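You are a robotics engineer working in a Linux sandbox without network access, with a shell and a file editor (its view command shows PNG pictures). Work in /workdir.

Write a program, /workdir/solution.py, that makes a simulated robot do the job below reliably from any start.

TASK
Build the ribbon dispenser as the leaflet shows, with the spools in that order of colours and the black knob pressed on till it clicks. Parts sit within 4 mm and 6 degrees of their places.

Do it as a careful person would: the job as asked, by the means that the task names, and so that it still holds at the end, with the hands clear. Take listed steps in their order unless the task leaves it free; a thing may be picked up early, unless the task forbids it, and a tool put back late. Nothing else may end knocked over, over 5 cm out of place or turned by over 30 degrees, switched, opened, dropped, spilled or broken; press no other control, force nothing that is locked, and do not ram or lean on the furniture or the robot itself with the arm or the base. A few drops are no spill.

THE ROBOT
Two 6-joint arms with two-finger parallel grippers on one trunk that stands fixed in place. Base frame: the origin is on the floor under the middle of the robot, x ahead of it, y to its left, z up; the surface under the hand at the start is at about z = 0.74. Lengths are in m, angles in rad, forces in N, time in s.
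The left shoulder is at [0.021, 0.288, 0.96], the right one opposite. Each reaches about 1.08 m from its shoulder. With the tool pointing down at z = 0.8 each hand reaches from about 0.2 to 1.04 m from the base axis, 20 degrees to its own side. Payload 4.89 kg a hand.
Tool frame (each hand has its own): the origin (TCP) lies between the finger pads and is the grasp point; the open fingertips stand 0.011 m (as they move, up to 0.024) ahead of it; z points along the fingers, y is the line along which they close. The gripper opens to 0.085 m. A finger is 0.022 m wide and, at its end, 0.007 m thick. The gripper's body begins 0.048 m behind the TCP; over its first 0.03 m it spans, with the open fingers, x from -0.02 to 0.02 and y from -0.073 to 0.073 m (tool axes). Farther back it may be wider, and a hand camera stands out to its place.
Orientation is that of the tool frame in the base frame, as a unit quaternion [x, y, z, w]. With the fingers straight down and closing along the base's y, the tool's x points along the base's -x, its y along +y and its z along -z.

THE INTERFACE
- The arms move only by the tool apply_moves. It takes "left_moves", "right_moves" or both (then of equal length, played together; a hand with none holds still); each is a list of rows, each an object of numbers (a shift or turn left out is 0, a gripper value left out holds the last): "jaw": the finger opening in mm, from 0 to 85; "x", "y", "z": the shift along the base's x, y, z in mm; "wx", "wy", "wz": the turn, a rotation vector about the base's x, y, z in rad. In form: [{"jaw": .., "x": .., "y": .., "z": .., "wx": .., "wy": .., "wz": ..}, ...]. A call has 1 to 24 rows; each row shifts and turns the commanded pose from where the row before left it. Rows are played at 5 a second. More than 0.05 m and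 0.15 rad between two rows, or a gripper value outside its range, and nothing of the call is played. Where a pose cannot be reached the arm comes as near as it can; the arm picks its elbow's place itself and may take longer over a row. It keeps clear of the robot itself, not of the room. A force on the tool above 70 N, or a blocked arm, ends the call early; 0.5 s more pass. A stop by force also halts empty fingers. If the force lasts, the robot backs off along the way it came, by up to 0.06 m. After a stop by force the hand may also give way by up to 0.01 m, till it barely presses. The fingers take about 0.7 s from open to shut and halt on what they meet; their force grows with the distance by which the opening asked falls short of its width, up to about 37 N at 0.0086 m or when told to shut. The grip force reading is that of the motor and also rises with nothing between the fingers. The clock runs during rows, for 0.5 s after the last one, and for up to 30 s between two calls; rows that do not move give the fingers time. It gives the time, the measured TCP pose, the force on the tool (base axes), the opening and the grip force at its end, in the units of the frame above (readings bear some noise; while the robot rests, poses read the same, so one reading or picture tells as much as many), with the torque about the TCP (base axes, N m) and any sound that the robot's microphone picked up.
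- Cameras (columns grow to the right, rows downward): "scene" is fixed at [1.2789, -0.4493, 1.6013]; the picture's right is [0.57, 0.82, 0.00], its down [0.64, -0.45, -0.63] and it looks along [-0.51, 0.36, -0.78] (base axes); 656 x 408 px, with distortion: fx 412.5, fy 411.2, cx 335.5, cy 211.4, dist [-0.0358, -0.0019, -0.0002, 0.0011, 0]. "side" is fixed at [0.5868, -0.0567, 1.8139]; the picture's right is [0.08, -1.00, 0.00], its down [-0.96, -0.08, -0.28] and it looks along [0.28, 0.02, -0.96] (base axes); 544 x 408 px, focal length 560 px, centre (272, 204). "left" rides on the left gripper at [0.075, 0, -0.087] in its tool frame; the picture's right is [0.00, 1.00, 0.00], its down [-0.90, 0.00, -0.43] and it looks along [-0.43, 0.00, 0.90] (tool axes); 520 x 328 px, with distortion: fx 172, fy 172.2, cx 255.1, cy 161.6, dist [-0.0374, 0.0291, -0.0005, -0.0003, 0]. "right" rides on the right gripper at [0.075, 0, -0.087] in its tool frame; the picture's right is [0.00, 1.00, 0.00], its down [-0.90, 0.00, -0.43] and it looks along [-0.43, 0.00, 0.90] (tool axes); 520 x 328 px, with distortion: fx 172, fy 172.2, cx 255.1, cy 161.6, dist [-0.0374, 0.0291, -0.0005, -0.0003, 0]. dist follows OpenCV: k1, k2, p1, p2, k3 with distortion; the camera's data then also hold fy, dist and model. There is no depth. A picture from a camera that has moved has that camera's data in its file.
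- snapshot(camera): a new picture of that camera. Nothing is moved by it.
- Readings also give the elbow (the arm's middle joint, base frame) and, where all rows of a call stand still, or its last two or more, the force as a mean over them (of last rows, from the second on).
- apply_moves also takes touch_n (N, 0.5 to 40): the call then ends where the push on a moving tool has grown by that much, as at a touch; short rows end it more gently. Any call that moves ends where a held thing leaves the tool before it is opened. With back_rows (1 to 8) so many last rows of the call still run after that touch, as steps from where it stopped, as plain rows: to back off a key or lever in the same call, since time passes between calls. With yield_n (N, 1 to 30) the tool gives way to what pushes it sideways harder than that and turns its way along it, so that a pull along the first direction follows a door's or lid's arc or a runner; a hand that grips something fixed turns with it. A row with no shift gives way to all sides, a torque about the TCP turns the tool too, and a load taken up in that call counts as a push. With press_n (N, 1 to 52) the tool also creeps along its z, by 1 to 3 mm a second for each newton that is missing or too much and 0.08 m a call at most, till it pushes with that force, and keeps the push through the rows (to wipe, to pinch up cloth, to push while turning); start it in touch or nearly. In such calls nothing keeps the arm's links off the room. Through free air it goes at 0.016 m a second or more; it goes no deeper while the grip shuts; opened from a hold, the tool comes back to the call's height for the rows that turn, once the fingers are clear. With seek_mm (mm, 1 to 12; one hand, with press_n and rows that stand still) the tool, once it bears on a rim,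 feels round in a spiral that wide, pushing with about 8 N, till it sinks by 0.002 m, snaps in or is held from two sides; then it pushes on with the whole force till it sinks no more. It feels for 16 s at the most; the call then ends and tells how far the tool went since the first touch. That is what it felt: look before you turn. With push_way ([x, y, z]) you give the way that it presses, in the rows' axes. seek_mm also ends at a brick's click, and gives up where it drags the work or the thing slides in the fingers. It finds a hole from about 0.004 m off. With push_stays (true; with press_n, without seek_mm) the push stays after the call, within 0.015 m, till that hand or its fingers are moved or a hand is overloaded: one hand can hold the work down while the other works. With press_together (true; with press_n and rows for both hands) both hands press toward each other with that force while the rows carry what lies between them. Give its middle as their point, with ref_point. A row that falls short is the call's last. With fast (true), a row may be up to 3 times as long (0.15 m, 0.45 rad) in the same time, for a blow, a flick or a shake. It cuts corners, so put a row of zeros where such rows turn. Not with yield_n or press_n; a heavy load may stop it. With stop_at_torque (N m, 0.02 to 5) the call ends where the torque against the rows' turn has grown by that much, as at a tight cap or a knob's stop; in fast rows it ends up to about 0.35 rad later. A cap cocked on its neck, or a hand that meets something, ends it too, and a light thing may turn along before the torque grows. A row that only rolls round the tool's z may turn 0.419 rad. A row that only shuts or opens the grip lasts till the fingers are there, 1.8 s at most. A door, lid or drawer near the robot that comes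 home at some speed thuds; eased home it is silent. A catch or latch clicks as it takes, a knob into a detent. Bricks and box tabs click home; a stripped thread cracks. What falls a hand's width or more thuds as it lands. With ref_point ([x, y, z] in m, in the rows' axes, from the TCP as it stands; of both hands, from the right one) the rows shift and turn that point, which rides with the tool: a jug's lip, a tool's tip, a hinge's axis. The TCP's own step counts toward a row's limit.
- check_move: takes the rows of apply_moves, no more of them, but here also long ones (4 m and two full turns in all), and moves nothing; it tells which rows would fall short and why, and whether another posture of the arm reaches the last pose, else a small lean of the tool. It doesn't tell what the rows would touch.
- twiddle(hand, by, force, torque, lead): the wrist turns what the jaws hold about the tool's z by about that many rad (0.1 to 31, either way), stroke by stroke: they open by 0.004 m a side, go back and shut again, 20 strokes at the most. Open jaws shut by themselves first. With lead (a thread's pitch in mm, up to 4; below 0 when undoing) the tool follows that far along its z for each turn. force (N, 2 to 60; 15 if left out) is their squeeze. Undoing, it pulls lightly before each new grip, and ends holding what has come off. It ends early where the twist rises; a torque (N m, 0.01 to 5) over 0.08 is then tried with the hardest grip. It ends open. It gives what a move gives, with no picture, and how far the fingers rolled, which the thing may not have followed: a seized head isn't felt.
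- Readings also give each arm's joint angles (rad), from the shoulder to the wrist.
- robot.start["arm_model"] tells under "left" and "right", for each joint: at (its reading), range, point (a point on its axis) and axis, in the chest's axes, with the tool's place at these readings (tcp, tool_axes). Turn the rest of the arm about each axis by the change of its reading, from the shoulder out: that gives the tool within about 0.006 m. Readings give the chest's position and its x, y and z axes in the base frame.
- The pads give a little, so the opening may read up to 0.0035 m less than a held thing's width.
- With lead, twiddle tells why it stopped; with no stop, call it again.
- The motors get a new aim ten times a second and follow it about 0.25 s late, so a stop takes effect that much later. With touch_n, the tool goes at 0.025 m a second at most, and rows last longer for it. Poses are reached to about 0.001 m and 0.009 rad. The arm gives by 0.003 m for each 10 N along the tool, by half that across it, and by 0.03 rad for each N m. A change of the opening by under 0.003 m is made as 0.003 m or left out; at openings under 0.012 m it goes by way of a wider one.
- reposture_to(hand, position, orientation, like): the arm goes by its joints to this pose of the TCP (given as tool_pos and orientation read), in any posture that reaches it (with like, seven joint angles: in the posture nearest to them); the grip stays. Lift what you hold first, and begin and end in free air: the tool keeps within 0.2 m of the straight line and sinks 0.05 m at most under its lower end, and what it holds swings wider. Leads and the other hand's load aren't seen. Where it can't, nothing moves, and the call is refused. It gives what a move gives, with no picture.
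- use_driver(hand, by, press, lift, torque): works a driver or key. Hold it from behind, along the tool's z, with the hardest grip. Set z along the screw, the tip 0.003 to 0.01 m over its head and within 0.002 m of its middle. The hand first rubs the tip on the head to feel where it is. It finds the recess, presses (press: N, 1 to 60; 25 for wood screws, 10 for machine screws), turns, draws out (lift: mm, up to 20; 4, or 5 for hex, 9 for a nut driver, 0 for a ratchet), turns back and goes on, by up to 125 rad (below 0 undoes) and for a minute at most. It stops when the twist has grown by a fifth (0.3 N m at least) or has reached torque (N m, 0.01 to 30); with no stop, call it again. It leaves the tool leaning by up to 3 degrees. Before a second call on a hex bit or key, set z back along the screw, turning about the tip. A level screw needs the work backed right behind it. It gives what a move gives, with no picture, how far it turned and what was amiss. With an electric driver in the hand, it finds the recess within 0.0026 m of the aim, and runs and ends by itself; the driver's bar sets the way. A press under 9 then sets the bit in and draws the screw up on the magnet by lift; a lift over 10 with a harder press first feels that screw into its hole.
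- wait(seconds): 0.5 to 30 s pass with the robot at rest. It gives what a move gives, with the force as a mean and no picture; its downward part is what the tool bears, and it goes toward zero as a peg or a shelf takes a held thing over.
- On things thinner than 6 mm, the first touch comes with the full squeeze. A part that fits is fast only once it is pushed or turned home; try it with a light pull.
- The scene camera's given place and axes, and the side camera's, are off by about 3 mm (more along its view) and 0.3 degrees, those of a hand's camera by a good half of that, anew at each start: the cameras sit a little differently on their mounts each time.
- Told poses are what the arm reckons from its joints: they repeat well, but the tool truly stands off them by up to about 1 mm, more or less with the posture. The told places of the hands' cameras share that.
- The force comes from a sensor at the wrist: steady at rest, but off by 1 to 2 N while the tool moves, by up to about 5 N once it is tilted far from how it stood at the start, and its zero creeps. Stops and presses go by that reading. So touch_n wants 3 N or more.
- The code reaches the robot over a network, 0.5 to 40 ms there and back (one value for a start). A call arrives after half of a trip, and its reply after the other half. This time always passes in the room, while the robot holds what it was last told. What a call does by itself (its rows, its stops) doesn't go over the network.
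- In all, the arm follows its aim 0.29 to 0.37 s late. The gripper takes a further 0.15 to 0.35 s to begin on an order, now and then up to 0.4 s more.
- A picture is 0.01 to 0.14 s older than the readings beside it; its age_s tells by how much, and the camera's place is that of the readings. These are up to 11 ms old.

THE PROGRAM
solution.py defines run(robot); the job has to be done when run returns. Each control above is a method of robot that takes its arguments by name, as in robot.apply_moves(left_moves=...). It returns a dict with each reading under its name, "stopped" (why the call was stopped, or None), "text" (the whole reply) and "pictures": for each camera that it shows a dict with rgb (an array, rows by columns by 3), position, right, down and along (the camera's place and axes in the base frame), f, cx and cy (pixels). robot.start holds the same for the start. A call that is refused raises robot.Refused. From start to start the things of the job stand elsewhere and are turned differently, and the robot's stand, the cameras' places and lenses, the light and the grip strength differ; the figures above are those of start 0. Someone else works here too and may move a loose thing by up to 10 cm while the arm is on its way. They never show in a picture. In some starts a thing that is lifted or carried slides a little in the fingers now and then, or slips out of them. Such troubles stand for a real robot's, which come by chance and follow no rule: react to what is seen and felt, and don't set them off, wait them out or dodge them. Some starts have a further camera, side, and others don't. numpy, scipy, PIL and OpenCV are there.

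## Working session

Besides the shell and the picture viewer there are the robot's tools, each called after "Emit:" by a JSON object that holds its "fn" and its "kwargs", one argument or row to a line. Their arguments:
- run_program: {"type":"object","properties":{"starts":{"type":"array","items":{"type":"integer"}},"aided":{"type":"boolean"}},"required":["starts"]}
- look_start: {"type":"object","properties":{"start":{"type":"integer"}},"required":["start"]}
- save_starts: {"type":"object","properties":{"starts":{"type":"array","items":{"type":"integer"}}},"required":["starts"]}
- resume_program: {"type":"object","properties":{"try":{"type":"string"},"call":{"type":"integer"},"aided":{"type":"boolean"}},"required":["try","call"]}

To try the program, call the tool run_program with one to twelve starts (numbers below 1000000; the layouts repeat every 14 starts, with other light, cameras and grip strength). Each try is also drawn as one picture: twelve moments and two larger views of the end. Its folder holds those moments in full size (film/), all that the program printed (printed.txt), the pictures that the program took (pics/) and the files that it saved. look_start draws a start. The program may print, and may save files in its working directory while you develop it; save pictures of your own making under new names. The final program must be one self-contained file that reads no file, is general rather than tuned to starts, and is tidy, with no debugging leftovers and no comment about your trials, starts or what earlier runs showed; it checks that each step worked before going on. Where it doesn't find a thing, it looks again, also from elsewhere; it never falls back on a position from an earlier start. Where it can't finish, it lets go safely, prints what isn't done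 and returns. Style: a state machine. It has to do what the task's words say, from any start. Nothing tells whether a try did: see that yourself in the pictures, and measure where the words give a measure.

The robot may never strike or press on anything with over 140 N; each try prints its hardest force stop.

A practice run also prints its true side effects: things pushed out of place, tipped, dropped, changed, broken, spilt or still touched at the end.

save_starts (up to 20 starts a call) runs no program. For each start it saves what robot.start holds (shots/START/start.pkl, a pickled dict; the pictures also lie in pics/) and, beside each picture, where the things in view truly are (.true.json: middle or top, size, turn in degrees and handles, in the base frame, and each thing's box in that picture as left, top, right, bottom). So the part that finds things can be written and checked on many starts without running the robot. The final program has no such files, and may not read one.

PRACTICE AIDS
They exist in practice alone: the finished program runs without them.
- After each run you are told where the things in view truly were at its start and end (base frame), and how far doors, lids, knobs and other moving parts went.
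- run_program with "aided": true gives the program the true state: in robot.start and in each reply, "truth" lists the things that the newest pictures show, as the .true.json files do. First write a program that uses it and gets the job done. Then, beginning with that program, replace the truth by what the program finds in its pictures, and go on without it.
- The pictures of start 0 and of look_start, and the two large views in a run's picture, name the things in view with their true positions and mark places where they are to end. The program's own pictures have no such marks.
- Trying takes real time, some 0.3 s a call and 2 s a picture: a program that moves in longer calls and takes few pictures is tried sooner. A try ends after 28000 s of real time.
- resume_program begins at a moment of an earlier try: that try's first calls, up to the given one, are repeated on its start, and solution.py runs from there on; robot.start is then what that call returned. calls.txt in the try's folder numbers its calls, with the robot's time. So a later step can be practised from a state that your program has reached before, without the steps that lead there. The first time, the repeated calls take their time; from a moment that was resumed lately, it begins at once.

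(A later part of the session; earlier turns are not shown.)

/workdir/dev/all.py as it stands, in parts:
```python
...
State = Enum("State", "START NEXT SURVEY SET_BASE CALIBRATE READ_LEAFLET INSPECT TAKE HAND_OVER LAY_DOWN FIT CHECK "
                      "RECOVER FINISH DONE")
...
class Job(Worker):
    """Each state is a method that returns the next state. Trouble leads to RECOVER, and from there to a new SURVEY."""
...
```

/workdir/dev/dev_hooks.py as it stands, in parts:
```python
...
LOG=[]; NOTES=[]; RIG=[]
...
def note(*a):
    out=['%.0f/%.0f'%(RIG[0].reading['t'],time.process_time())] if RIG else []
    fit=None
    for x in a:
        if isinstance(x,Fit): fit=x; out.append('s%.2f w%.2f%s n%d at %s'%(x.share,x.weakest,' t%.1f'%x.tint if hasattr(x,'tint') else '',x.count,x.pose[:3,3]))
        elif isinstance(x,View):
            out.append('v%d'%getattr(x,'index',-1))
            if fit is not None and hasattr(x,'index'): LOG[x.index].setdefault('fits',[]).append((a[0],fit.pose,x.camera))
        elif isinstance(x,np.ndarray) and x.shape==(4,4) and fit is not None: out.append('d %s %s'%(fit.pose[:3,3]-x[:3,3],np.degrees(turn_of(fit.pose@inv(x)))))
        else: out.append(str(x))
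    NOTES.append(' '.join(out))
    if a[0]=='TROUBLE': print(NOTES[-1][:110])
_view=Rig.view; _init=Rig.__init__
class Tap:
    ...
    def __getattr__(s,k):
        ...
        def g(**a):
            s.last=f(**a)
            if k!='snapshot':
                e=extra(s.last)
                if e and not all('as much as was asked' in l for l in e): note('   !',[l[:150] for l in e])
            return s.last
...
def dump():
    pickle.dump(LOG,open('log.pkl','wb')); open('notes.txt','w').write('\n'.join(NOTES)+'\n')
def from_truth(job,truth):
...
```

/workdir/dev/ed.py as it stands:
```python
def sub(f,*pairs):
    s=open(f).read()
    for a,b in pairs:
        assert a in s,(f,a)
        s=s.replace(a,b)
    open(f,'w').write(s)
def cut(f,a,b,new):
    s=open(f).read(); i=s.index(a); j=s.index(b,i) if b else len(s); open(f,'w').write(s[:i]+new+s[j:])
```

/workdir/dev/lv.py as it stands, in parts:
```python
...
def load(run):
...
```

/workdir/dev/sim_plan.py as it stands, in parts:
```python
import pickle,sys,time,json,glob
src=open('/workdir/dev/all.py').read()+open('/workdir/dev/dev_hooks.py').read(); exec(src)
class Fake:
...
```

```bash
cd /workdir/runs && grep -v "settle\|base s0" 010_start0/notes.txt | sed -n '/== INSPECT spindle/,$p' | cut -c1-190 | head -90
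```

```text
514/58 == INSPECT spindle
525/58 confirm guide bar s0.91 w0.85 t1.0 n672 at [ 779.7 -312.9  758.7] v118 d [-0.3 -0.1 -1.6] [-0.9  7.  -0.4]
525/58 confirm spindle s0.86 w0.71 t1.0 n652 at [ 833.9 -313.   758.9] v118 d [ 0.1 -0.9  0.2] [0.3 0.  0.1]
525/58 == TAKE spindle
525/58 choose fit right cost 22
527/58 spindle s0.94 w0.86 n230 at [ 833.5 -312.2  758.8] v119 d [-0.4  0.8 -0. ] [ 1.6 -0.  -0.2]
529/58 spindle s0.89 w0.81 n436 at [ 833.6 -311.7  758.8] v120 d [0.1 0.5 0. ] [ 0.3 -0.   0. ]
533/58 closed spindle 23.7 [0.4 0.  0.9] [-0.3  0.6  0.4] lean 2
535/58 == FIT spindle
540/59 held spindle s0.75 w0.59 n291 at [ 782.1 -243.   783. ] v122 d [-0.4 -1.6 -2.4] [-5.4 -0.   0.1]
547/60 held spindle s0.71 w0.61 n268 at [ 783.3 -232.8  785.5] v124 d [-0.1 -0.4 -0.5] [-0.1 -0.1 -0.3]
566/60 push 6 -4.2 [2.  4.2 3.1] [ 1.4 -3.5  0.4]
570/60 == CHECK spindle
570/62 == NEXT spindle
570/62 == INSPECT knob
584/62 confirm knob s0.79 w0.71 t1.0 n421 at [ 963.9 -427.3  755.2] v129 d [-1.8 -0.8  0.1] [-3.5  0.4  1.5]
584/63   found knob s0.79 w0.72 t1.0 n422 at [ 963.8 -427.3  755.2] v129
584/63 == TAKE knob
584/63 choose lay down right cost 99
588/63 knob s0.79 w0.74 n146 at [ 963.8 -427.4  755.2] v130 d [-0.1 -0.1  0. ] [ 0.4 -0.4 -0.3]
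590/64 knob s0.79 w0.71 n290 at [ 963.7 -427.2  755.3] v131 d [-0.1  0.2  0.1] [ 0.2 -0.8 -0.2]
596/64 closed knob 24.4 [ 0.7 -0.4  1.4] [ 0.4  0.6 -0.2] lean 10
598/64 == LAY_DOWN knob
608/64 == INSPECT knob
615/64 confirm knob s0.85 w0.82 t1.0 n450 at [879.3 -54.  748.7] v134 d [ 0.5  0.1 -0.9] [-0.9  0.9  1.5]
615/65   found knob s0.85 w0.82 t1.0 n450 at [879.3 -54.  748.7] v134
615/65 == TAKE knob
615/65 choose fit left cost 63
623/65 knob s0.91 w0.85 n165 at [878.9 -53.6 748.7] v135 d [-0.4  0.3 -0. ] [ 0.5  0.4 -0.2]
625/65 knob s0.92 w0.86 n329 at [879.  -53.4 748.7] v136 d [0.1 0.2 0. ] [ 0.5  0.  -0.1]
631/65 closed knob 24.4 [ 0.1 -1.   0.6] [ 0.2  0.2 -0.3] lean 24
632/65 == FIT knob
642/66 held knob s0.70 w0.60 n212 at [782.2  60.7 783.2] v138 d [-0.5  0.4 -0.8] [ 0.3 -0.4 -0.5]
649/67 held knob s0.68 w0.61 n207 at [781.8  51.1 785.1] v140 d [-0.2  0.2  0.4] [ 0.2 -0.3 -0.4]
665/67 closed spindle 23.3 [ 0.5 -0.3  0.2] [-0.6  1.  -0.2] lean 0
669/67 press [-0.8 -0.5  0.2] [ 0.  -0.8  2. ] [ 0.7 -0.6  0.3] ["stopped in row 15 (left hand): the force on the tool changed by as much as was asked; the commanded pose now lies on the row
670/67 press [-0.5 -2.1  0.8] [ 0.  -0.1  2.3] [ 0.5 -0.1  0.1] ["stopped in row 7 (left hand): the force on the tool changed by as much as was asked; the commanded pose now lies on the row'
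672/67 press [-0.5 -2.3  0.9] [ 0.4 -0.5  1.4] [ 0.5 -0.2 -0.3] ["stopped in row 5 (left hand): the force on the tool changed by as much as was asked; the commanded pose now lies on the row'
674/67 press [-0.6 -2.4  0.7] [ 0.4 -0.5  1.4] [ 0.5 -0.5  0.1] ["stopped in row 5 (left hand): the force on the tool changed by as much as was asked; the commanded pose now lies on the row'
675/67 press [-0.6 -2.8  0.5] [ 0.5 -1.1  1.6] [0.4 0.1 0.3] ["stopped in row 5 (left hand): the force on the tool changed by as much as was asked; the commanded pose now lies on the row's l
677/68 press [-0.6 -3.1  0.5] [ 0.4 -0.6  1.4] [0.8 0.  0.1] ["stopped in row 5 (left hand): the force on the tool changed by as much as was asked; the commanded pose now lies on the row's l
678/68 press [-0.6 -3.4  0.7] [ 0.5 -1.2  1.4] [0.6 0.  0.2] ["stopped in row 5 (left hand): the force on the tool changed by as much as was asked; the commanded pose now lies on the row's l
683/68 == FIT knob
691/69 held knob s0.70 w0.59 n214 at [781.4  55.3 784.4] v142 d [0.1 0.2 0.2] [-0.9  0.   0.1]
693/70 held knob s0.70 w0.62 n198 at [782.  45. 785.] v144 d [-0.1  0.3 -0.1] [ 0.3 -0.1 -0.1]
709/70 closed spindle 23.3 [0.  0.  0.4] [0.2 0.2 0.4] lean 1
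712/70 press [-0.8  0.5  0. ] [ 0.5 -1.4  1.4] [ 0.2 -0.1  0. ] ["stopped in row 12 (left hand): the force on the tool changed by as much as was asked; the commanded pose now lies on the row
714/70 press [ 0.1 -1.3  0.2] [ 0.2 -0.6  1.1] [ 1.  -0.3  0. ] ["stopped in row 7 (left hand): the force on the tool changed by as much as was asked; the commanded pose now lies on the row'
715/70 press [-0.5 -2.1  0.7] [ 0.6 -0.4  1. ] [ 0.7 -0.1  0. ] ["stopped in row 6 (left hand): the force on the tool changed by as much as was asked; the commanded pose now lies on the row'
717/70 press [-0.6 -2.2  0.5] [ 0.3 -0.8  1.6] [ 0.8 -0.2  0. ] ["stopped in row 5 (left hand): the force on the tool changed by as much as was asked; the commanded pose now lies on the row'
718/70 press [-0.5 -2.9  0.4] [ 0.3 -0.5  1.5] [ 0.7  0.  -0.2] ["stopped in row 5 (left hand): the force on the tool changed by as much as was asked; the commanded pose now lies on the row'
720/70 press [-0.5 -3.3  0.5] [ 0.4 -0.4  1.5] [ 0.5  0.1 -0.2] ["stopped in row 5 (left hand): the force on the tool changed by as much as was asked; the commanded pose now lies on the row'
722/70 press [-0.4 -3.9  0.5] [ 0.5 -0.8  1.5] [ 0.7  0.4 -0.1] ["stopped in row 5 (left hand): the force on the tool changed by as much as was asked; the commanded pose now lies on the row'
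725/70 TROUBLE the knob does not go into its place
725/70 == RECOVER knob
746/70 == SURVEY knob
760/71 confirm knob s0.88 w0.85 t1.0 n298 at [877.4 -58.1 752.2] v150 d [-1.6 -1.1  2.3] [-2.1  0.3  1.9]
760/72 confirm guide bar s0.57 w0.50 t1.0 n294 at [ 780.  -313.2  759.9] v151 d [ 0.2 -0.3  1.3] [  0.4 -16.7   0.4]
760/72 == NEXT knob
760/72 == INSPECT knob
768/72 confirm knob s0.85 w0.76 t1.0 n448 at [879.1 -57.6 748.4] v154 d [ 1.7  0.5 -3.8] [ 0.3  1.1 -0.7]
768/74   found knob s0.85 w0.77 t1.0 n452 at [879.1 -57.6 748.4] v154
768/74 == TAKE knob
768/74 choose fit left cost 63
776/74 knob s0.89 w0.82 n162 at [878.9 -57.5 748.3] v155 d [-0.2  0.1 -0. ] [ 0.7  0.1 -0.2]
778/74 knob s0.84 w0.81 n299 at [878.8 -57.3 748.4] v156 d [-0.1  0.2  0.1] [ 0.8  0.4 -0.1]
784/74 closed knob 24.4 [ 0.4 -1.2  1.2] [ 0.1 -0.5 -0.5] lean 23
785/74 == FIT knob
793/76 held knob s0.68 w0.57 n206 at [779.3  54.5 785.1] v158 d [-0.7  1.  -0.5] [ 0.8 -0.3 -0.3]
796/77 held knob s0.68 w0.61 n202 at [782.6  44.7 785.1] v160 d [-0.2 -0.   0.1] [-0.6 -0.   0. ]
815/77 closed spindle 23.3 [ 0.1 -0.2  0.3] [-0.6 -0.1 -0. ] lean 0
818/77 press [0.1 0.7 0.4] [ 0.1 -0.4  1.7] [ 0.7 -0.6  0.6] ["stopped in row 12 (left hand): the force on the tool changed by as much as was asked; the commanded pose now lies on the row's 
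820/77 press [-0.2 -1.   0.5] [ 0.3 -0.3  1.2] [ 0.4 -1.2  0.2] ["stopped in row 6 (left hand): the force on the tool changed by as much as was asked; the commanded pose now lies on the row'
821/77 press [-0.7 -2.4  0.7] [0.  0.  1.5] [ 0.2 -0.7  0.2] ["stopped in row 6 (left hand): the force on the tool changed by as much as was asked; the commanded pose now lies on the row's l
823/77 press [-0.7 -2.8  0.8] [-0.1 -0.6  1.4] [ 0.4 -0.7  0.4] ["stopped in row 5 (left hand): the force on the tool changed by as much as was asked; the commanded pose now lies on the row'
824/77 press [-0.5 -2.9  0.7] [ 0.3 -0.7  1.2] [ 0.5 -0.2  0.4] ["stopped in row 5 (left hand): the force on the tool changed by as much as was asked; the commanded pose now lies on the row'
826/77 press [-0.3 -3.5  0.6] [-0.1 -0.2  1.4] [ 0.8 -0.6  0.2] ["stopped in row 5 (left hand): the force on the tool changed by as much as was asked; the commanded pose now lies on the row'
828/77 press [-0.4 -3.6  0.6] [ 0.2 -0.3  1.6] [ 0.5 -0.7  0. ] ["stopped in row 5 (left hand): the force on the tool changed by as much as was asked; the commanded pose now lies on the row'
833/77 == FIT knob
839/78 held knob s0.70 w0.56 n214 at [782.7  52.  785.4] v162 d [ 0.1 -0.3  0.2] [-0.3  0.1  0.1]
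846/79 held knob s0.68 w0.60 n200 at [783.3  41.4 785.1] v164 d [-0.1 -0.1 -0.4] [0.1 0.2 0.3]
861/79 closed spindle 23.7 [0.7 0.  0.3] [-0.6  0.2  0.2] lean 1
864/79 press [-0.   0.3  0.5] [ 0.5 -0.2  1.9] [ 0.2 -1.1 -0.1] ["stopped in row 13 (left hand): the force on the tool changed by as much as was asked; the commanded pose now lies on the row
866/79 press [ 0.1 -1.5  0.6] [ 0.7 -0.2  1.4] [ 0.2 -0.7 -0.2] ["stopped in row 7 (left hand): the force on the tool changed by as much as was asked; the commanded pose now lies on the row'
867/79 press [-0.2 -1.9  1. ] [ 0.9 -0.3  2.8] [ 0.1  0.  -0.5] ["stopped in row 6 (left hand): the force on the tool changed by as much as was asked; the commanded pose now lies on the row'
869/79 press [-0.2 -2.2  1. ] [ 0.8 -0.9  1.7] [ 0.1 -0.1 -0.3] ["stopped in row 6 (left hand): the force on the tool changed by as much as was asked; the commanded pose now lies on the row'
870/79 press [-0.4 -2.4  0.7] [ 0.9 -0.5  1.9] [ 0.4 -0.7 -0.2] ["stopped in row 5 (left hand): the force on the tool changed by as much as was asked; the commanded pose now lies on the row'
872/79 press [-0.2 -2.8  0.6] [ 0.5 -0.1  1.6] [ 0.3 -0.9 -0.4] ["stopped in row 5 (left hand): the force on the tool changed by as much as was asked; the commanded pose now lies on the row'
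874/79 press [-0.2 -3.2  0.8] [ 0.7 -0.6  1.7] [ 0.2 -0.6 -0.4] ["stopped in row 5 (left hand): the force on the tool changed by as much as was asked; the commanded pose now lies on the row'
877/79 TROUBLE the knob does not go into its place
```

View /workdir/runs/010_start3/film.png

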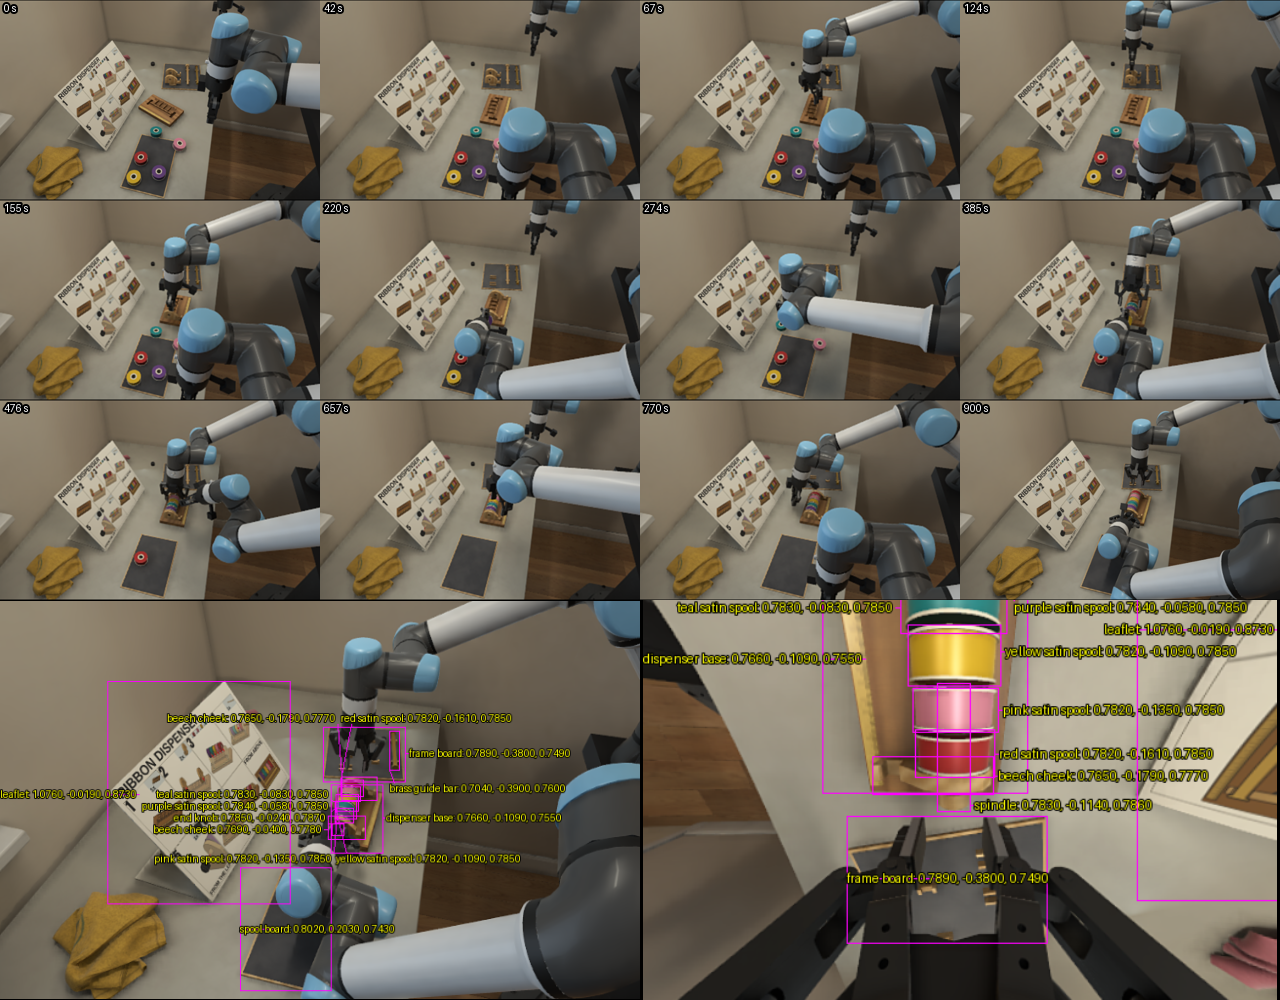

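```bash
cd /workdir && grep -n "def press_knob" -A38 dev/old/p6_job_v1.py; grep -h "press\|snap" runs/008_start*/notes.txt runs/007_start*/notes.txt | cut -c1-220 | head -30
```

```text
537 press 6 True [-0.7  1.1  0.2] [ 3.2 -3.  -0.9] [-1.  -0.8 -0.9] ["stopped in row 13 (left hand): the force on the tool changed by as much as was asked; the commanded pose now lies on the row's line, as far along as t
539 press 15 True [-0.2 -3.4  0.5] [ 3.4 -2.  -0.9] [-0.5 -1.1 -0.9] ["stopped in row 8 (left hand): the force on the tool changed by as much as was asked; the commanded pose now lies on the row's line, as far along as t
539    ! ['heard: snap']
542 press 25 False [  0.  -10.7   0.6] [ 2.5 15.  -0.3] [ -0.9 -16.2  -0.7] ['heard: snap']
544 press 38 False [ -0.1 -22.9   0.9] [ 2.5 21.6  0.5] [ -0.5 -21.5  -1.3] []
84 press {} [-0.3  0.3  0.9] [-1.9 -1.1  7.6] []
118 press {} [0.2 0.2 1.5] [-2.5 -1.2  8.5] []
175 press {} [-0.4  0.4  1.1] [-1.  -0.9  7.4] []
233 press {} [-0.1  0.  -0.1] [-1.4 -0.6  8. ] []
297 press {} [ 0.1 -0.1  1.1] [-1.5 -0.7  8.2] []
352 press {} [ 0.2 -0.1 -0.3] [-0.9 -0.4  7.8] []
410 press {} [-0.2 -0.5 -0.8] [-0.9 -3.6  8.2] []
85 press {} [ 0.1 -0.6  0.4] [-2.  -1.   7.8] []
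77 press {} [-0.1 -0.3  7. ] [-0.4 -0.7  0.2] []
95 press {'seek_mm': 3} [-1.3 -2.7 -1.5] [ 5.7 -0.4  5.7] ['the right tool went since the first touch: [-0.0012, -0.0021, -0.0014]']
128 press {} [-0.4  0.6  0.7] [-3.6 -0.6  8. ] []
181 press {} [-0.1  0.2 -0.1] [-1.5 -0.8  7.9] []
238 press {} [-0.  -0.6 -0.3] [-2.  -1.2  8.1] []
290 press {} [ 0.1  0.  -0.1] [-1.3 -0.5  8.4] []
346 press {} [ 0.3  0.2 -0.5] [-1.4 -0.7  8.5] []
399 press {} [ 0.5  0.2 -0.8] [-2.3 -0.2  8.5] []
85 press {} [-0.5  0.3  8.5] [-0.2  0.1  0.6] []
103 press {'seek_mm': 3} [-2.1 -1.6  0.3] [ 6.1 -2.   7.5] ['the right tool went since the first touch: [-0.0016, -0.0016, -0.0003]']
143 press {} [ 0.1 -0.3  0.6] [-3.9  0.7  6.8] []
211 press {} [ 0.5 -0.   0. ] [-1.8 -1.   8.2] []
269 press {} [ 0.3  0.4 -0.2] [-1.9 -0.9  8.1] []
328 press {} [ 0.3 -0.2  0.1] [-1.9 -0.1  8.6] []
384 press {} [0.5 0.7 0.4] [1.2 1.3 7.4] []
```

```bash
cd /workdir/runs && grep -v "settle\|base s0" 010_start3/notes.txt | sed -n '/== INSPECT spindle/,$p' | cut -c1-170 | head -75
```

```text
541/53 == INSPECT spindle
551/53 confirm guide bar s0.91 w0.88 t1.0 n671 at [ 703.9 -390.2  760.7] v130 d [0.1 0.8 2.5] [ 1.9 -6.8  0.1]
551/53 confirm spindle s0.84 w0.68 t1.0 n639 at [ 757.3 -380.3  760.7] v130 d [-0.1  0.6  0.3] [ 0.4 -5.9 -0.2]
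551/53 == TAKE spindle
551/53 choose fit right cost 20
556/53 spindle s0.87 w0.66 n173 at [ 757.3 -380.1  760.6] v131 d [-0.   0.2 -0.1] [ 0.6  0.1 -0.1]
558/53 spindle s0.87 w0.63 n331 at [ 757.2 -380.1  760.5] v132 d [-0.1 -0.  -0.1] [ 0.2  0.  -0. ]
562/53 closed spindle 23.2 [ 0.1 -0.4  0.7] [-0.  -0.1  0.4] lean 1
564/53 == FIT spindle
564/53    ! ['heard: thud', 'stopped in row 10 (right hand): the held thing left the tool; the commanded pose is now the measured one']
566/53 TROUBLE right hand: the spindle has slipped out
566/53 == RECOVER spindle
571/53 == SURVEY spindle
586/55 confirm spindle s0.15 w0.05 t0.4 n117 at [ 777.5 -275.6  828.6] v139 d [-2.1  2.6 -0.3] [ 1.9 -0.  -0.3]
586/55 confirm knob s0.89 w0.83 t1.0 n329 at [ 984.5 -450.8  749.9] v138 d [ 0.3 -0.1 -0.3] [ 0.1  0.3 -0. ]
586/55 confirm guide bar s0.74 w0.71 t1.0 n395 at [ 703.2 -390.2  760.5] v139 d [-0.7  0.  -0.2] [-2.2 13.1 -0. ]
586/58   found spindle s0.73 w0.51 t1.0 n548 at [ 776.6 -315.4  758. ] v139
586/58 == NEXT spindle
586/58 == INSPECT spindle
597/59 confirm guide bar s0.89 w0.72 t1.0 n564 at [ 703.8 -390.3  760.4] v142 d [ 0.6 -0.1 -0.1] [ 0.7 -3.3  0.1]
597/59 confirm spindle s0.85 w0.67 t1.0 n648 at [ 778.1 -315.3  755. ] v142 d [ 1.4  0.1 -3. ] [-2.1 -7.7 -0.9]
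597/59 == TAKE spindle
597/59 choose fit right cost 22
599/59 spindle s0.90 w0.87 n220 at [ 778.2 -313.9  754.9] v143 d [ 0.2  1.5 -0.1] [ 2.3  0.1 -0. ]
601/59 spindle s0.89 w0.82 n434 at [ 778.2 -313.6  754.9] v144 d [-0.   0.2 -0.1] [-0.5 -0.  -0.1]
605/59 closed spindle 23.2 [-0.2 -0.4  0.7] [-1.1 -0.6  0.2] lean 1
607/59 == FIT spindle
607/59    ! ['heard: thud', 'stopped in row 6 (right hand): the held thing left the tool; the commanded pose is now the measured one']
608/59 TROUBLE right hand: the spindle has slipped out
608/59 == RECOVER spindle
612/59 == SURVEY spindle
627/60 confirm spindle s0.14 w0.07 t0.1 n86 at [ 779.3 -282.3  873.8] v151 d [-0.5  3.8  0.9] [ 0.2  0.  -0.1]
627/60 confirm guide bar s0.76 w0.69 t1.0 n547 at [ 703.7 -390.2  759.7] v151 d [-0.   0.1 -0.7] [ 0.8 -4.8 -0.2]
627/63   found spindle s0.83 w0.63 t1.0 n618 at [ 778.1 -328.5  755.9] v151
627/63 == NEXT spindle
627/63 == INSPECT spindle
638/64 confirm guide bar s0.90 w0.73 t1.0 n582 at [ 703.7 -390.2  760.1] v154 d [-0.   0.   0.4] [-0.6  2.2  0.1]
638/64 confirm spindle s0.85 w0.71 t1.0 n651 at [ 778.7 -329.3  754.8] v154 d [ 0.5 -0.8 -1.2] [-0.4 -6.5  0.1]
638/64 == TAKE spindle
638/64 choose fit right cost 22
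640/64 spindle s0.95 w0.91 n233 at [ 778.7 -327.7  754.7] v155 d [ 0.   1.6 -0.1] [ 2.   0.  -0.1]
642/64 spindle s0.89 w0.82 n436 at [ 778.7 -327.5  754.6] v156 d [-0.1  0.2 -0.1] [-0.1 -0.  -0. ]
647/64 TROUBLE the fingers met something on their way round the spindle
647/64 == RECOVER spindle
652/64 == SURVEY spindle
669/65 confirm spindle s0.86 w0.69 t1.0 n616 at [ 778.3 -329.5  756.2] v163 d [-0.4 -2.   1.6] [-1.  -7.7  0.2]
669/65 confirm guide bar s0.70 w0.65 t1.0 n439 at [ 703.6 -390.1  760.3] v163 d [-0.1  0.1  0.2] [-1.1  8.5  0. ]
669/65 == NEXT spindle
669/65 == INSPECT spindle
678/66 confirm guide bar s0.87 w0.66 t1.0 n567 at [ 703.8 -390.4  760.3] v166 d [ 0.2 -0.3  0. ] [-0.1 -1.   0. ]
678/66 confirm spindle s0.83 w0.71 t1.0 n637 at [ 778.5 -329.4  755.3] v166 d [ 0.3  0.1 -0.9] [-0.3 -7.1  0.3]
678/66 == TAKE spindle
678/66 choose fit right cost 23
684/66 spindle s0.90 w0.73 n179 at [ 778.5 -328.8  755.2] v167 d [-0.   0.6 -0.1] [ 0.6  0.  -0.2]
685/66 spindle s0.90 w0.68 n341 at [ 778.6 -328.7  755.1] v168 d [ 0.1  0.1 -0.1] [-0.5 -0.  -0. ]
691/66 closed spindle 23.2 [-0.1 -0.1  0.3] [ 0.7  1.3 -8.6] lean 2
692/66 == FIT spindle
698/67 held spindle s0.74 w0.67 n272 at [ 779.5 -279.6  786.2] v170 d [-0.4 -0.5 -1.7] [-0.6  0.1  0.2]
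706/68 held spindle s0.79 w0.69 n280 at [ 780.5 -271.   786.4] v172 d [-0.2  0.1  0.1] [ 0.1  0.1 -0. ]
731/69 push 6 -1.9 [-1.9  1.9  0.7] [ 0.  -2.4  0.5]
735/69 == CHECK spindle
735/70 == NEXT spindle
735/70 == INSPECT knob
750/70 confirm knob s0.83 w0.80 t1.0 n444 at [ 984.3 -450.6  749.7] v177 d [-0.2  0.2 -0.2] [-0.2  0.1  0.2]
750/72   found knob s0.83 w0.81 t1.0 n445 at [ 984.3 -450.5  749.7] v177
750/72 == TAKE knob
750/72 choose lay down right cost 110
756/72 knob s0.81 w0.74 n150 at [ 984.1 -450.5  749.7] v178 d [-0.2 -0.   0. ] [ 0.4  0.5 -0.2]
757/72 knob s0.85 w0.81 n313 at [ 984.2 -450.6  749.9] v179 d [ 0.1 -0.   0.2] [ 0.7  0.3 -0.3]
763/72 closed knob 24.8 [-0.1 -0.6  1.2] [0.7 0.2 0.4] lean 10
764/72 == LAY_DOWN knob
777/72 == INSPECT knob
784/73 confirm knob s0.87 w0.84 t1.0 n464 at [875.9 -99.1 750.4] v182 d [-0.4 -0.2  0.2] [-0.8  2.  -0.1]
784/74   found knob s0.87 w0.84 t1.0 n465 at [875.9 -99.  750.4] v182
784/74 == TAKE knob
```

```bash
cd /workdir/runs && grep -n "held\|TROUBLE\|thud\|closed" 010_start3/notes.txt | cut -c1-140 | head -60; echo; grep -c . 007_start3/notes.txt; grep -h "spindle" 00[78]_start*/notes.txt | grep -i "held\|clos\|slip" | cut -c1-150; ls 010_start3 010_start3/film; tail -3 010_start3/calls.txt | cut -c1-200; ls 010_start3/pics | wc -l
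```

```text
14:30/8 closed base 48.0 [-0.8  0.1  0.9] [-0.7  0.7  0.1] lean 0
49:132/28 closed left cheek 12.0 [-0.1  1.2  0.3] [-0.1 -0.3 -0.4] lean 1
53:139/29 held left cheek s0.70 w0.66 n173 at [766.9 -29.5 791.5] v35 d [-0.3  0.3  0.5] [-0.2 -0.1 -0.2]
59:144/29 held left cheek s0.79 w0.76 n194 at [766.6 -29.4 778.4] v37 d [-0.3 -0.1 -0.1] [0.1 0.5 0.1]
78:171/30 closed right cheek 12.0 [ 0.2 -0.3  0.7] [-0.2  0.2  0.8] lean 1
82:178/31 held right cheek s0.78 w0.69 n196 at [ 765.1 -169.7  790. ] v46 d [-0.1  0.1  0.8] [0.5 0.4 0.4]
89:184/31 held right cheek s0.78 w0.71 n190 at [ 765.4 -169.7  779.4] v48 d [-0.4  0.3  0.6] [-0.  -0.  -0.4]
114:216/32 closed spool 1 51.7 [ 0.   0.2 -0.3] [-0.6  0.7  0.4] lean 0
116:224/33 held spool 1 s0.80 w0.70 n472 at [778.4  52.1 834. ] v57 d [ 0.3  1.2 -0.2] [-0.5 -0.3  0.2]
119:231/33 closed spool 1 51.7 [ 1.9 -0.4  1.9] [ 0.6  0.3 -0.4] lean 35
123:238/33 held spool 1 s0.87 w0.77 n426 at [782.2 -53.4 851.4] v59 d [-0.3 -2.9  4.8] [-0.3  0.   0.3]
130:245/34 held spool 1 s0.83 w0.74 n320 at [782.6 -49.1 801.7] v61 d [-0.   0.4 -0.1] [ 0.1 -0.  -0.2]
152:273/35 TROUBLE the spool 2 is not where it was
174:320/41 closed spool 2 51.7 [-0.2  0.3  0.2] [0.  0.3 0.3] lean 16
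176:329/41 held spool 2 s0.83 w0.74 n502 at [776.6  53.9 835.1] v82 d [-1.6  2.6  1. ] [-0.3  2.3 -3.3]
178:334/41 closed spool 2 51.7 [-0.7 -1.3  1.2] [ 0.2 -1.1  0.2] lean 35
182:342/42 held spool 2 s0.90 w0.83 n473 at [782.9 -72.9 847.3] v84 d [-0.   0.1  1.3] [-0.2  0.  -0.3]
187:346/42 held spool 2 s0.86 w0.79 n345 at [782.9 -73.1 801.5] v86 d [ 0.1  0.  -0.3] [ 0.   0.  -0.2]
211:377/43 closed spool 3 51.7 [-0.2  0.3  0.2] [ 0.1  0.5 -0.2] lean 0
213:385/44 held spool 3 s0.78 w0.70 n476 at [778.6  52.3 833.8] v95 d [ 0.1  0.7 -0.4] [ 0.2  0.1 -0.1]
216:391/44 closed spool 3 51.7 [ 0.2 -1.2  1.2] [ 0.1 -0.1 -0. ] lean 36
220:399/45 held spool 3 s0.84 w0.72 n436 at [ 781.1 -100.1  849. ] v97 d [-0.2 -0.9  1.8] [ 0.3 -0.   0.8]
225:403/45 held spool 3 s0.86 w0.79 n329 at [781.9 -99.4 801.8] v99 d [0.2 0.2 0. ] [ 0.   0.  -0.2]
252:436/46 closed spool 4 50.8 [-0.3  0.2  0.7] [ 0.3 -0.2 -0.5] lean 2
254:448/47 held spool 4 s0.77 w0.71 n461 at [777.   54.3 835.2] v108 d [-1.1  1.   0.4] [ 1.1 -1.5  1.7]
257:454/47 closed spool 4 50.8 [-0.4  0.1  0.5] [ 0.7 -0.   0.7] lean 35
261:463/47 held spool 4 s0.86 w0.73 n433 at [ 781.6 -127.5  846.6] v110 d [-0.1 -1.1  1.2] [-0.3 -0.   0.4]
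268:469/48 held spool 4 s0.83 w0.75 n312 at [ 781.2 -125.4  801.2] v112 d [-0.4  0.4  0.3] [ 0.3 -0.  -0.5]
293:499/49 closed spool 5 51.2 [-0.4  0.3  0.1] [ 0.   1.1 -0.3] lean 0
295:507/49 held spool 5 s0.81 w0.72 n488 at [778.   55.2 834.2] v121 d [ 0.6  0.7 -0.8] [-0.1 -0.2  0.3]
297:512/49 closed spool 5 51.2 [-0.9 -0.9  1. ] [ 0.1 -0.8  0.2] lean 35
301:524/50 held spool 5 s0.84 w0.68 n363 at [ 782.5 -151.   850.4] v123 d [-0.4 -0.3  3.8] [ 1.  -0.  -0.2]
307:530/52 held spool 5 s0.81 w0.72 n179 at [ 781.7 -150.3  801.6] v125 d [ 0.  -0.4  0.6] [-1.7  0.  -0.2]
333:562/53 closed spindle 23.2 [ 0.1 -0.4  0.7] [-0.  -0.1  0.4] lean 1
335:564/53    ! ['heard: thud', 'stopped in row 10 (right hand): the held thing left the tool; the commanded pose is now the measured one']
336:566/53 TROUBLE right hand: the spindle has slipped out
353:605/59 closed spindle 23.2 [-0.2 -0.4  0.7] [-1.1 -0.6  0.2] lean 1
355:607/59    ! ['heard: thud', 'stopped in row 6 (right hand): the held thing left the tool; the commanded pose is now the measured one']
356:608/59 TROUBLE right hand: the spindle has slipped out
374:647/64 TROUBLE the fingers met something on their way round the spindle
389:691/66 closed spindle 23.2 [-0.1 -0.1  0.3] [ 0.7  1.3 -8.6] lean 2
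393:698/67 held spindle s0.74 w0.67 n272 at [ 779.5 -279.6  786.2] v170 d [-0.4 -0.5 -1.7] [-0.6  0.1  0.2]
402:706/68 held spindle s0.79 w0.69 n280 at [ 780.5 -271.   786.4] v172 d [-0.2  0.1  0.1] [ 0.1  0.1 -0. ]
424:763/72 closed knob 24.8 [-0.1 -0.6  1.2] [0.7 0.2 0.4] lean 10
437:800/74 closed knob 24.8 [ 0.2 -0.6  1. ] [-0.5  0.2  0.1] lean 24
441:810/76 held knob s0.74 w0.67 n216 at [784.   19.8 784. ] v186 d [-0.7 -0.  -2.3] [-0.3 -0.4 -0.4]
450:818/79 held knob s0.72 w0.64 n207 at [782.9  10.  784.7] v188 d [-0.1  0.5 -0.2] [ 0.  -0.2 -0.3]
456:832/79 closed spindle 23.2 [-0.3  0.   0.8] [-0.1 -0.5  0.6] lean 1
467:859/81 held knob s0.70 w0.64 n201 at [781.9  14.2 784.9] v190 d [0.  0.4 0.7] [-0.4  0.   0.1]
472:862/83 held knob s0.68 w0.67 n184 at [783.6   0.5 784.1] v192 d [-0.  -0.6 -0.7] [ 0.2 -0.2 -0.2]
484:883/83 closed spindle 23.7 [-0.1 -0.1  0.6] [ 0.3 -0.1  0.4] lean 1
492:900/83 TROUBLE the knob does not go into its place

171
429 closed spindle 23.8 [ 0.2 -0.4  0.5] [ 0.1 -0.8  0.5] lean 3
416 closed spindle 23.7 [-0.4 -0.1  0.3] [ 0.1 -0.   0.7] lean 1
404 closed spindle 23.1 [ 0.  -0.4  1.1] [ 0.   0.1 -0.1] lean 2
432 closed spindle 23.2 [-0.6  0.3 -0.8] [ 0.6 -0.   0.1] lean 2
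439 held spindle share 0.67 n 226 at [ 778.5 -165.5  786.1] v68 d [-0.7 -1.   0.6] [-2.2  0.   0.4]
444 held spindle share 0.66 n 215 at [ 782.9 -157.   786.4] v70 d [ 0.1  0.8 -0.5] [ 0.2 -0.  -0.1]
456 held spindle share 0.78 n 42 at [781.8  17.1 784.7] v72 d [ 1.9 -0.2 -1.5] [-0.9  0.  -1.2]
534 closed spindle 23.2 [-0.5 -0.2 -1.1] [-0.3 -1.   0. ] lean 0
419 closed spindle 23.8 [0.4 1.1 0.2] [-0.1 -0.5  0.5] lean 2
427 held spindle share 0.74 n 281 at [ 780.1 -167.7  784.6] v70 d [-1.  -2.5 -2. ] [-2.9  0.   0.6]
418 closed spindle 23.6 [ 0.1 -0.2  0.6] [-0.3 -0.5 -0.3] lean 2
425 held spindle share 0.83 n 300 at [ 782.4 -164.4  786.8] v69 d [-1.7 -1.2  0.7] [-2.  -0.   1.1]
010_start3:
calls.txt
film
film.png
log.pkl
notes.txt
pics
printed.txt
solution.py

010_start3/film:
00_0s.png
01_42s.png
02_67s.png
03_124s.png
04_155s.png
05_220s.png
06_274s.png
07_385s.png
08_476s.png
09_657s.png
10_770s.png
11_900s.png
645 896.9 s apply_moves
646 898.2 s apply_moves
647 899.5 s apply_moves
394
```

```bash
cd /workdir/runs && for r in 010_start0 009_start1 009_start6 009_start12; do echo $r; grep "held\|thud" $r/notes.txt | awk '{$1="";print}' | sed 's/s0\.[0-9]* w0\.[0-9]* n[0-9]* at \[[^]]*\] v[0-9]* d//' | cut -c1-80 | head -24; done; grep -l thud */notes.txt
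```

```text
010_start0
 held left cheek  [-0.1 -0.3 0.6] [-0.1 -0.1 0.1]
 held left cheek  [-0.3 0. -0.1] [0.2 0.6 0.2]
 held right cheek  [-1.1 -0. 0.9] [0.3 0.4 0.5]
 held right cheek  [0.4 0.2 0.4] [ 0.1 -0.7 -0. ]
 held spool 1  [-0.7 0.3 -0.4] [-0.7 1.4 -1.6]
 held spool 1  [-0.3 -0.3 1.7] [-0.5 -0. 0.2]
 held spool 1  [0. 0.1 0.6] [ 0.3 0. -0.5]
 held spool 2  [-0.4 0.4 -0.5] [-0.1 0.4 -0.4]
 held spool 2  [-0.3 -0.7 -0.1] [-0.5 0. -0.4]
 held spool 2  [ 0.4 0.4 -0.2] [-0.1 -0. -0.2]
 held spool 3  [-0.8 0.8 -0.4] [ 2.1 1. -2.1]
 held spool 3  [-0.7 -0.2 0.8] [-0.2 0. -0.4]
 held spool 3  [0.3 0.1 0.1] [ 0.1 0. -0.1]
 held spool 4  [-0.5 0. -0.4] [ 1.4 -2.3 3. ]
 held spool 4  [-0.1 -1.1 -0.2] [-1.3 -0. 0.6]
 held spool 4  [0.3 0.5 0.5] [0.3 0. 0. ]
 held spool 5  [ 1.4 -0.3 -0.9] [ 0.6 -0.5 0.9]
 held spool 5  [-0. 0. 0.3] [ 0.2 0. -0.8]
 held spool 5  [ 0.2 -0.3 -0. ] [-0.8 -0. -0.4]
 held spindle  [-0.4 -1.6 -2.4] [-5.4 -0. 0.1]
 held spindle  [-0.1 -0.4 -0.5] [-0.1 -0.1 -0.3]
 held knob  [-0.5 0.4 -0.8] [ 0.3 -0.4 -0.5]
 held knob  [-0.2 0.2 0.4] [ 0.2 -0.3 -0.4]
 held knob  [0.1 0.2 0.2] [-0.9 0. 0.1]
009_start1
 held left cheek  [ 0.9 0.1 -4.4] [-0.2 -1.6 -0.3]
 held left cheek  [-0.3 -0.3 0. ] [-0.2 0.5 -0. ]
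 held right cheek  [ 1.2 0.6 -12.3] [ 0.7 -1.9 0.3]
 held right cheek  [-0.1 0. 0. ] [0.4 0.1 0.2]
 held spool 1  [-1.1 -1.1 -1.3] [ 0.1 0.2 -0.2]
 held spool 1  [ 0.1 -0.6 -0.3] [ 0.1 -0. 1.1]
 held spool 1  [ 0.1 -0.6 1.2] [-2.4 0.1 -0.2]
 held spool 1  [0.2 3. 3.3] [10.5 -0.8 2.4]
 held spool 1  [ 0. -0.1 -0.3] [-0. -0. 0.1]
 held spool 1  [0.2 2.2 4.6] [ 6.7 -0.1 1.6]
 held spool 1  [-0.1 -0.2 -0.2] [ 2.1 -0.2 -0.9]
009_start6
 held left cheek  [ 0.8 -0.5 -0.9] [-0.3 -0.7 -0.3]
 held left cheek  [-0.3 0.1 0.3] [-0.2 0.3 -0.1]
 held right cheek  [-0.1 -0.1 0.6] [-0. -0.2 -0.4]
 held right cheek  [-0.1 0. -0. ] [0.1 0.7 0.2]
 held spool 1  [ 0.5 0.7 -0.1] [ 1. -0.3 0.9]
 held spool 1  [ 0.3 -0. -0.1] [-1.3 -0. 0.5]
 held spool 1  [-0.1 -0.2 0.1] [ 0.2 0. -0.2]
 held spool 2  [ 0. 1.4 -0.4] [ 1.5 -1.5 -0.5]
 held spool 2  [ 0.1 -0.4 1.2] [-0.7 -0. 0.8]
 held spool 2  [ 0. -0.5 0.7] [-1.6 0. -0.1]
 held spool 3  [ 0.2 1.1 -0.1] [0.8 0.1 0.3]
 held spool 3  [ 0.2 -0.1 0.3] [-1. 0. 0.7]
 held spool 3  [-0. -0.1 0.2] [-0.1 0. -0.2]
009_start12
 held left cheek  [-0.1 -0.4 0.6] [-0.3 -0.3 0. ]
 held left cheek  [-0.2 0.1 -0.3] [ 0.1 0.3 -0.2]
 held right cheek  [-1. 0.5 0.1] [0.3 1.4 0.4]
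 held right cheek  [ 0.5 -0.7 0.8] [-0.3 -1.2 0.2]
 held spool 1  [ 0.4 0.1 -0.3] [ 0.2 -0. 0.1]
 held spool 1  [0.5 0. 0.3] [ 0.2 -0.1 0.7]
 held spool 1  [-0.1 0.2 -0. ] [-2.4 -0. 0.2]
010_start3/notes.txt
```

```bash
cd /workdir/dev && cat >> dev_hooks.py <<'E'
CK=[]; CALLS=[0]
def checkpoint(job,state):
    s=job.scene; ix=lambda p: None if p is None else s.things.index(p)
    CK.append(pickle.loads(pickle.dumps(dict(call=CALLS[0],state=state,part=ix(job.part),hand=job.hand and job.hand.name,calibrated=job.calibrated,clicked=s.clicked,free=None if s.free is None else s.free.astype(np.float16),
        things=[{k:getattr(t,k) for k in('pose','last_pose','colour','fitted','misses','times_laid')} for t in s.things],
        hands=[dict(mount=h.mount,aim=h.aim,grip=h.grip,wall=h.wall,held=ix(h.held)) for h in job.hands]))))
def restore(job,c):
    s=job.scene
    job.part=s.things[c['part']]; job.calibrated=c['calibrated']; s.clicked=c['clicked']; s.free=None if c['free'] is None else c['free'].astype(np.float32)
    job.hand={'left':job.left,'right':job.right}.get(c['hand'])
    for t,d in zip(s.things,c['things']): t.__dict__.update(d)
    for h,d in zip(job.hands,c['hands']):
        h.__dict__.update(d); h.held=None if d['held'] is None else s.things[d['held']]
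    CALLS[0]=c['call']
    job.start=lambda: State[c['state']]
def resume(job,run,call):
    restore(job,[c for c in pickle.load(open('/workdir/runs/%s/ckpt.pkl'%run,'rb')) if c['call']==call][-1])
_jinit=Job.__init__; JOB=[]
def jinit(s,robot): _jinit(s,robot); JOB[:]=[s]
Job.__init__=jinit
E
./py - <<'E'
from ed import *
sub('dev_hooks.py',("            s.last=f(**a)\n","            CALLS[0]+=1; s.last=f(**a)\n"),
("    NOTES.append(' '.join(out))\n","    if a[0]=='==': checkpoint(JOB[0],a[1]); out.append('#%d'%CALLS[0])\n    NOTES.append(' '.join(out))\n"),
("pickle.dump(LOG,open('log.pkl','wb'));","pickle.dump(LOG,open('log.pkl','wb')); pickle.dump(CK,open('ckpt.pkl','wb'));"))
E
cat py; awk '$2>535 && $2<568' ../runs/010_start3/calls.txt | head -40; head -3 ../runs/010_start3/calls.txt; grep "calibrate\|wall" ../runs/010_start3/notes.txt;  grep "base s0" ../runs/010_start3/notes.txt | tail -22 | head -8; ls ../runs/010_start3/pics | head -5; grep -c snapshot ../runs/010_start3/calls.txt
```

```text
#!/bin/bash
cd /workdir/dev; OMP_NUM_THREADS=1 OPENBLAS_NUM_THREADS=1 exec python3 "$@"
396 536.1 s apply_moves
397 538.1 s apply_moves
398 539.4 s apply_moves
399 540.7 s apply_moves
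400 540.7 s snapshot
401 540.7 s snapshot
402 544.7 s apply_moves
403 546.8 s apply_moves
404 546.8 s snapshot
405 549.1 s apply_moves
406 549.1 s snapshot
407 551.4 s apply_moves
408 551.5 s snapshot
409 556.4 s apply_moves
410 556.5 s snapshot
411 558.2 s apply_moves
412 558.2 s snapshot
413 559.2 s apply_moves
414 561.0 s apply_moves
415 562.5 s apply_moves
416 563.8 s apply_moves
417 566.2 s apply_moves
418 567.5 s apply_moves
1 0.2 s snapshot
2 2.0 s apply_moves
3 3.7 s apply_moves
0/1 wall -678.0
53/8 calibrate s0.91 w0.87 n4740 at [765.2 -99.6 758.8] v10 d [-0.3  0.  -0.3] [-0.3  0.  -0.6] [ 0.5 -0.  -2.5] [-2.8 -1.2  2.7]
70/9 calibrate s0.91 w0.87 n4711 at [765.5 -99.5 760.1] v15 d [0.3 0.1 1.3] [0.1 0.  0.2] [ 0.2 -0.5 -1.7] [-5.3  1.3  1.1]
524/50 base s0.74 w0.68 n1571 at [765.8 -99.8 759. ] v123 d [ 0.8 -0.1 -0.4] [ 0.1  0.3 -0.1]
530/51 base s0.62 w0.40 n820 at [765.1 -99.7 759.7] v124 d [ 0.  -0.   0.3] [-0.1  0.1  0.1]
530/52 base s0.74 w0.67 n1495 at [765.7 -99.8 759.1] v125 d [ 0.7 -0.1 -0.6] [ 0.2  0.3 -0.2]
541/52 base s0.68 w0.63 n1331 at [765.3 -99.  759.4] v126 d [ 0.2  0.8 -0.3] [ 0.2 -0.1 -0. ]
541/52 base s0.74 w0.69 n1646 at [766.1 -99.4 758.7] v127 d [ 0.8 -0.5 -0.7] [0.1 0.4 0. ]
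586/54 confirm base s0.69 w0.62 t0.7 n3585 at [764.7 -98.6 759.7] v139 d [-0.5  0.3  0.3] [-0.2  0.3  0.2]
627/60 confirm base s0.65 w0.56 t0.9 n3219 at [764.8 -98.9 760.4] v151 d [ 0.1 -0.2  0.7] [0.1 0.3 0.2]
669/65 confirm base s0.67 w0.63 t0.8 n3801 at [765.  -99.3 759.9] v163 d [ 0.2 -0.4 -0.5] [-0.1 -0.2 -0.5]
000_left.json
000_left.png
000_right.json
000_right.png
000_scene.json
193
```

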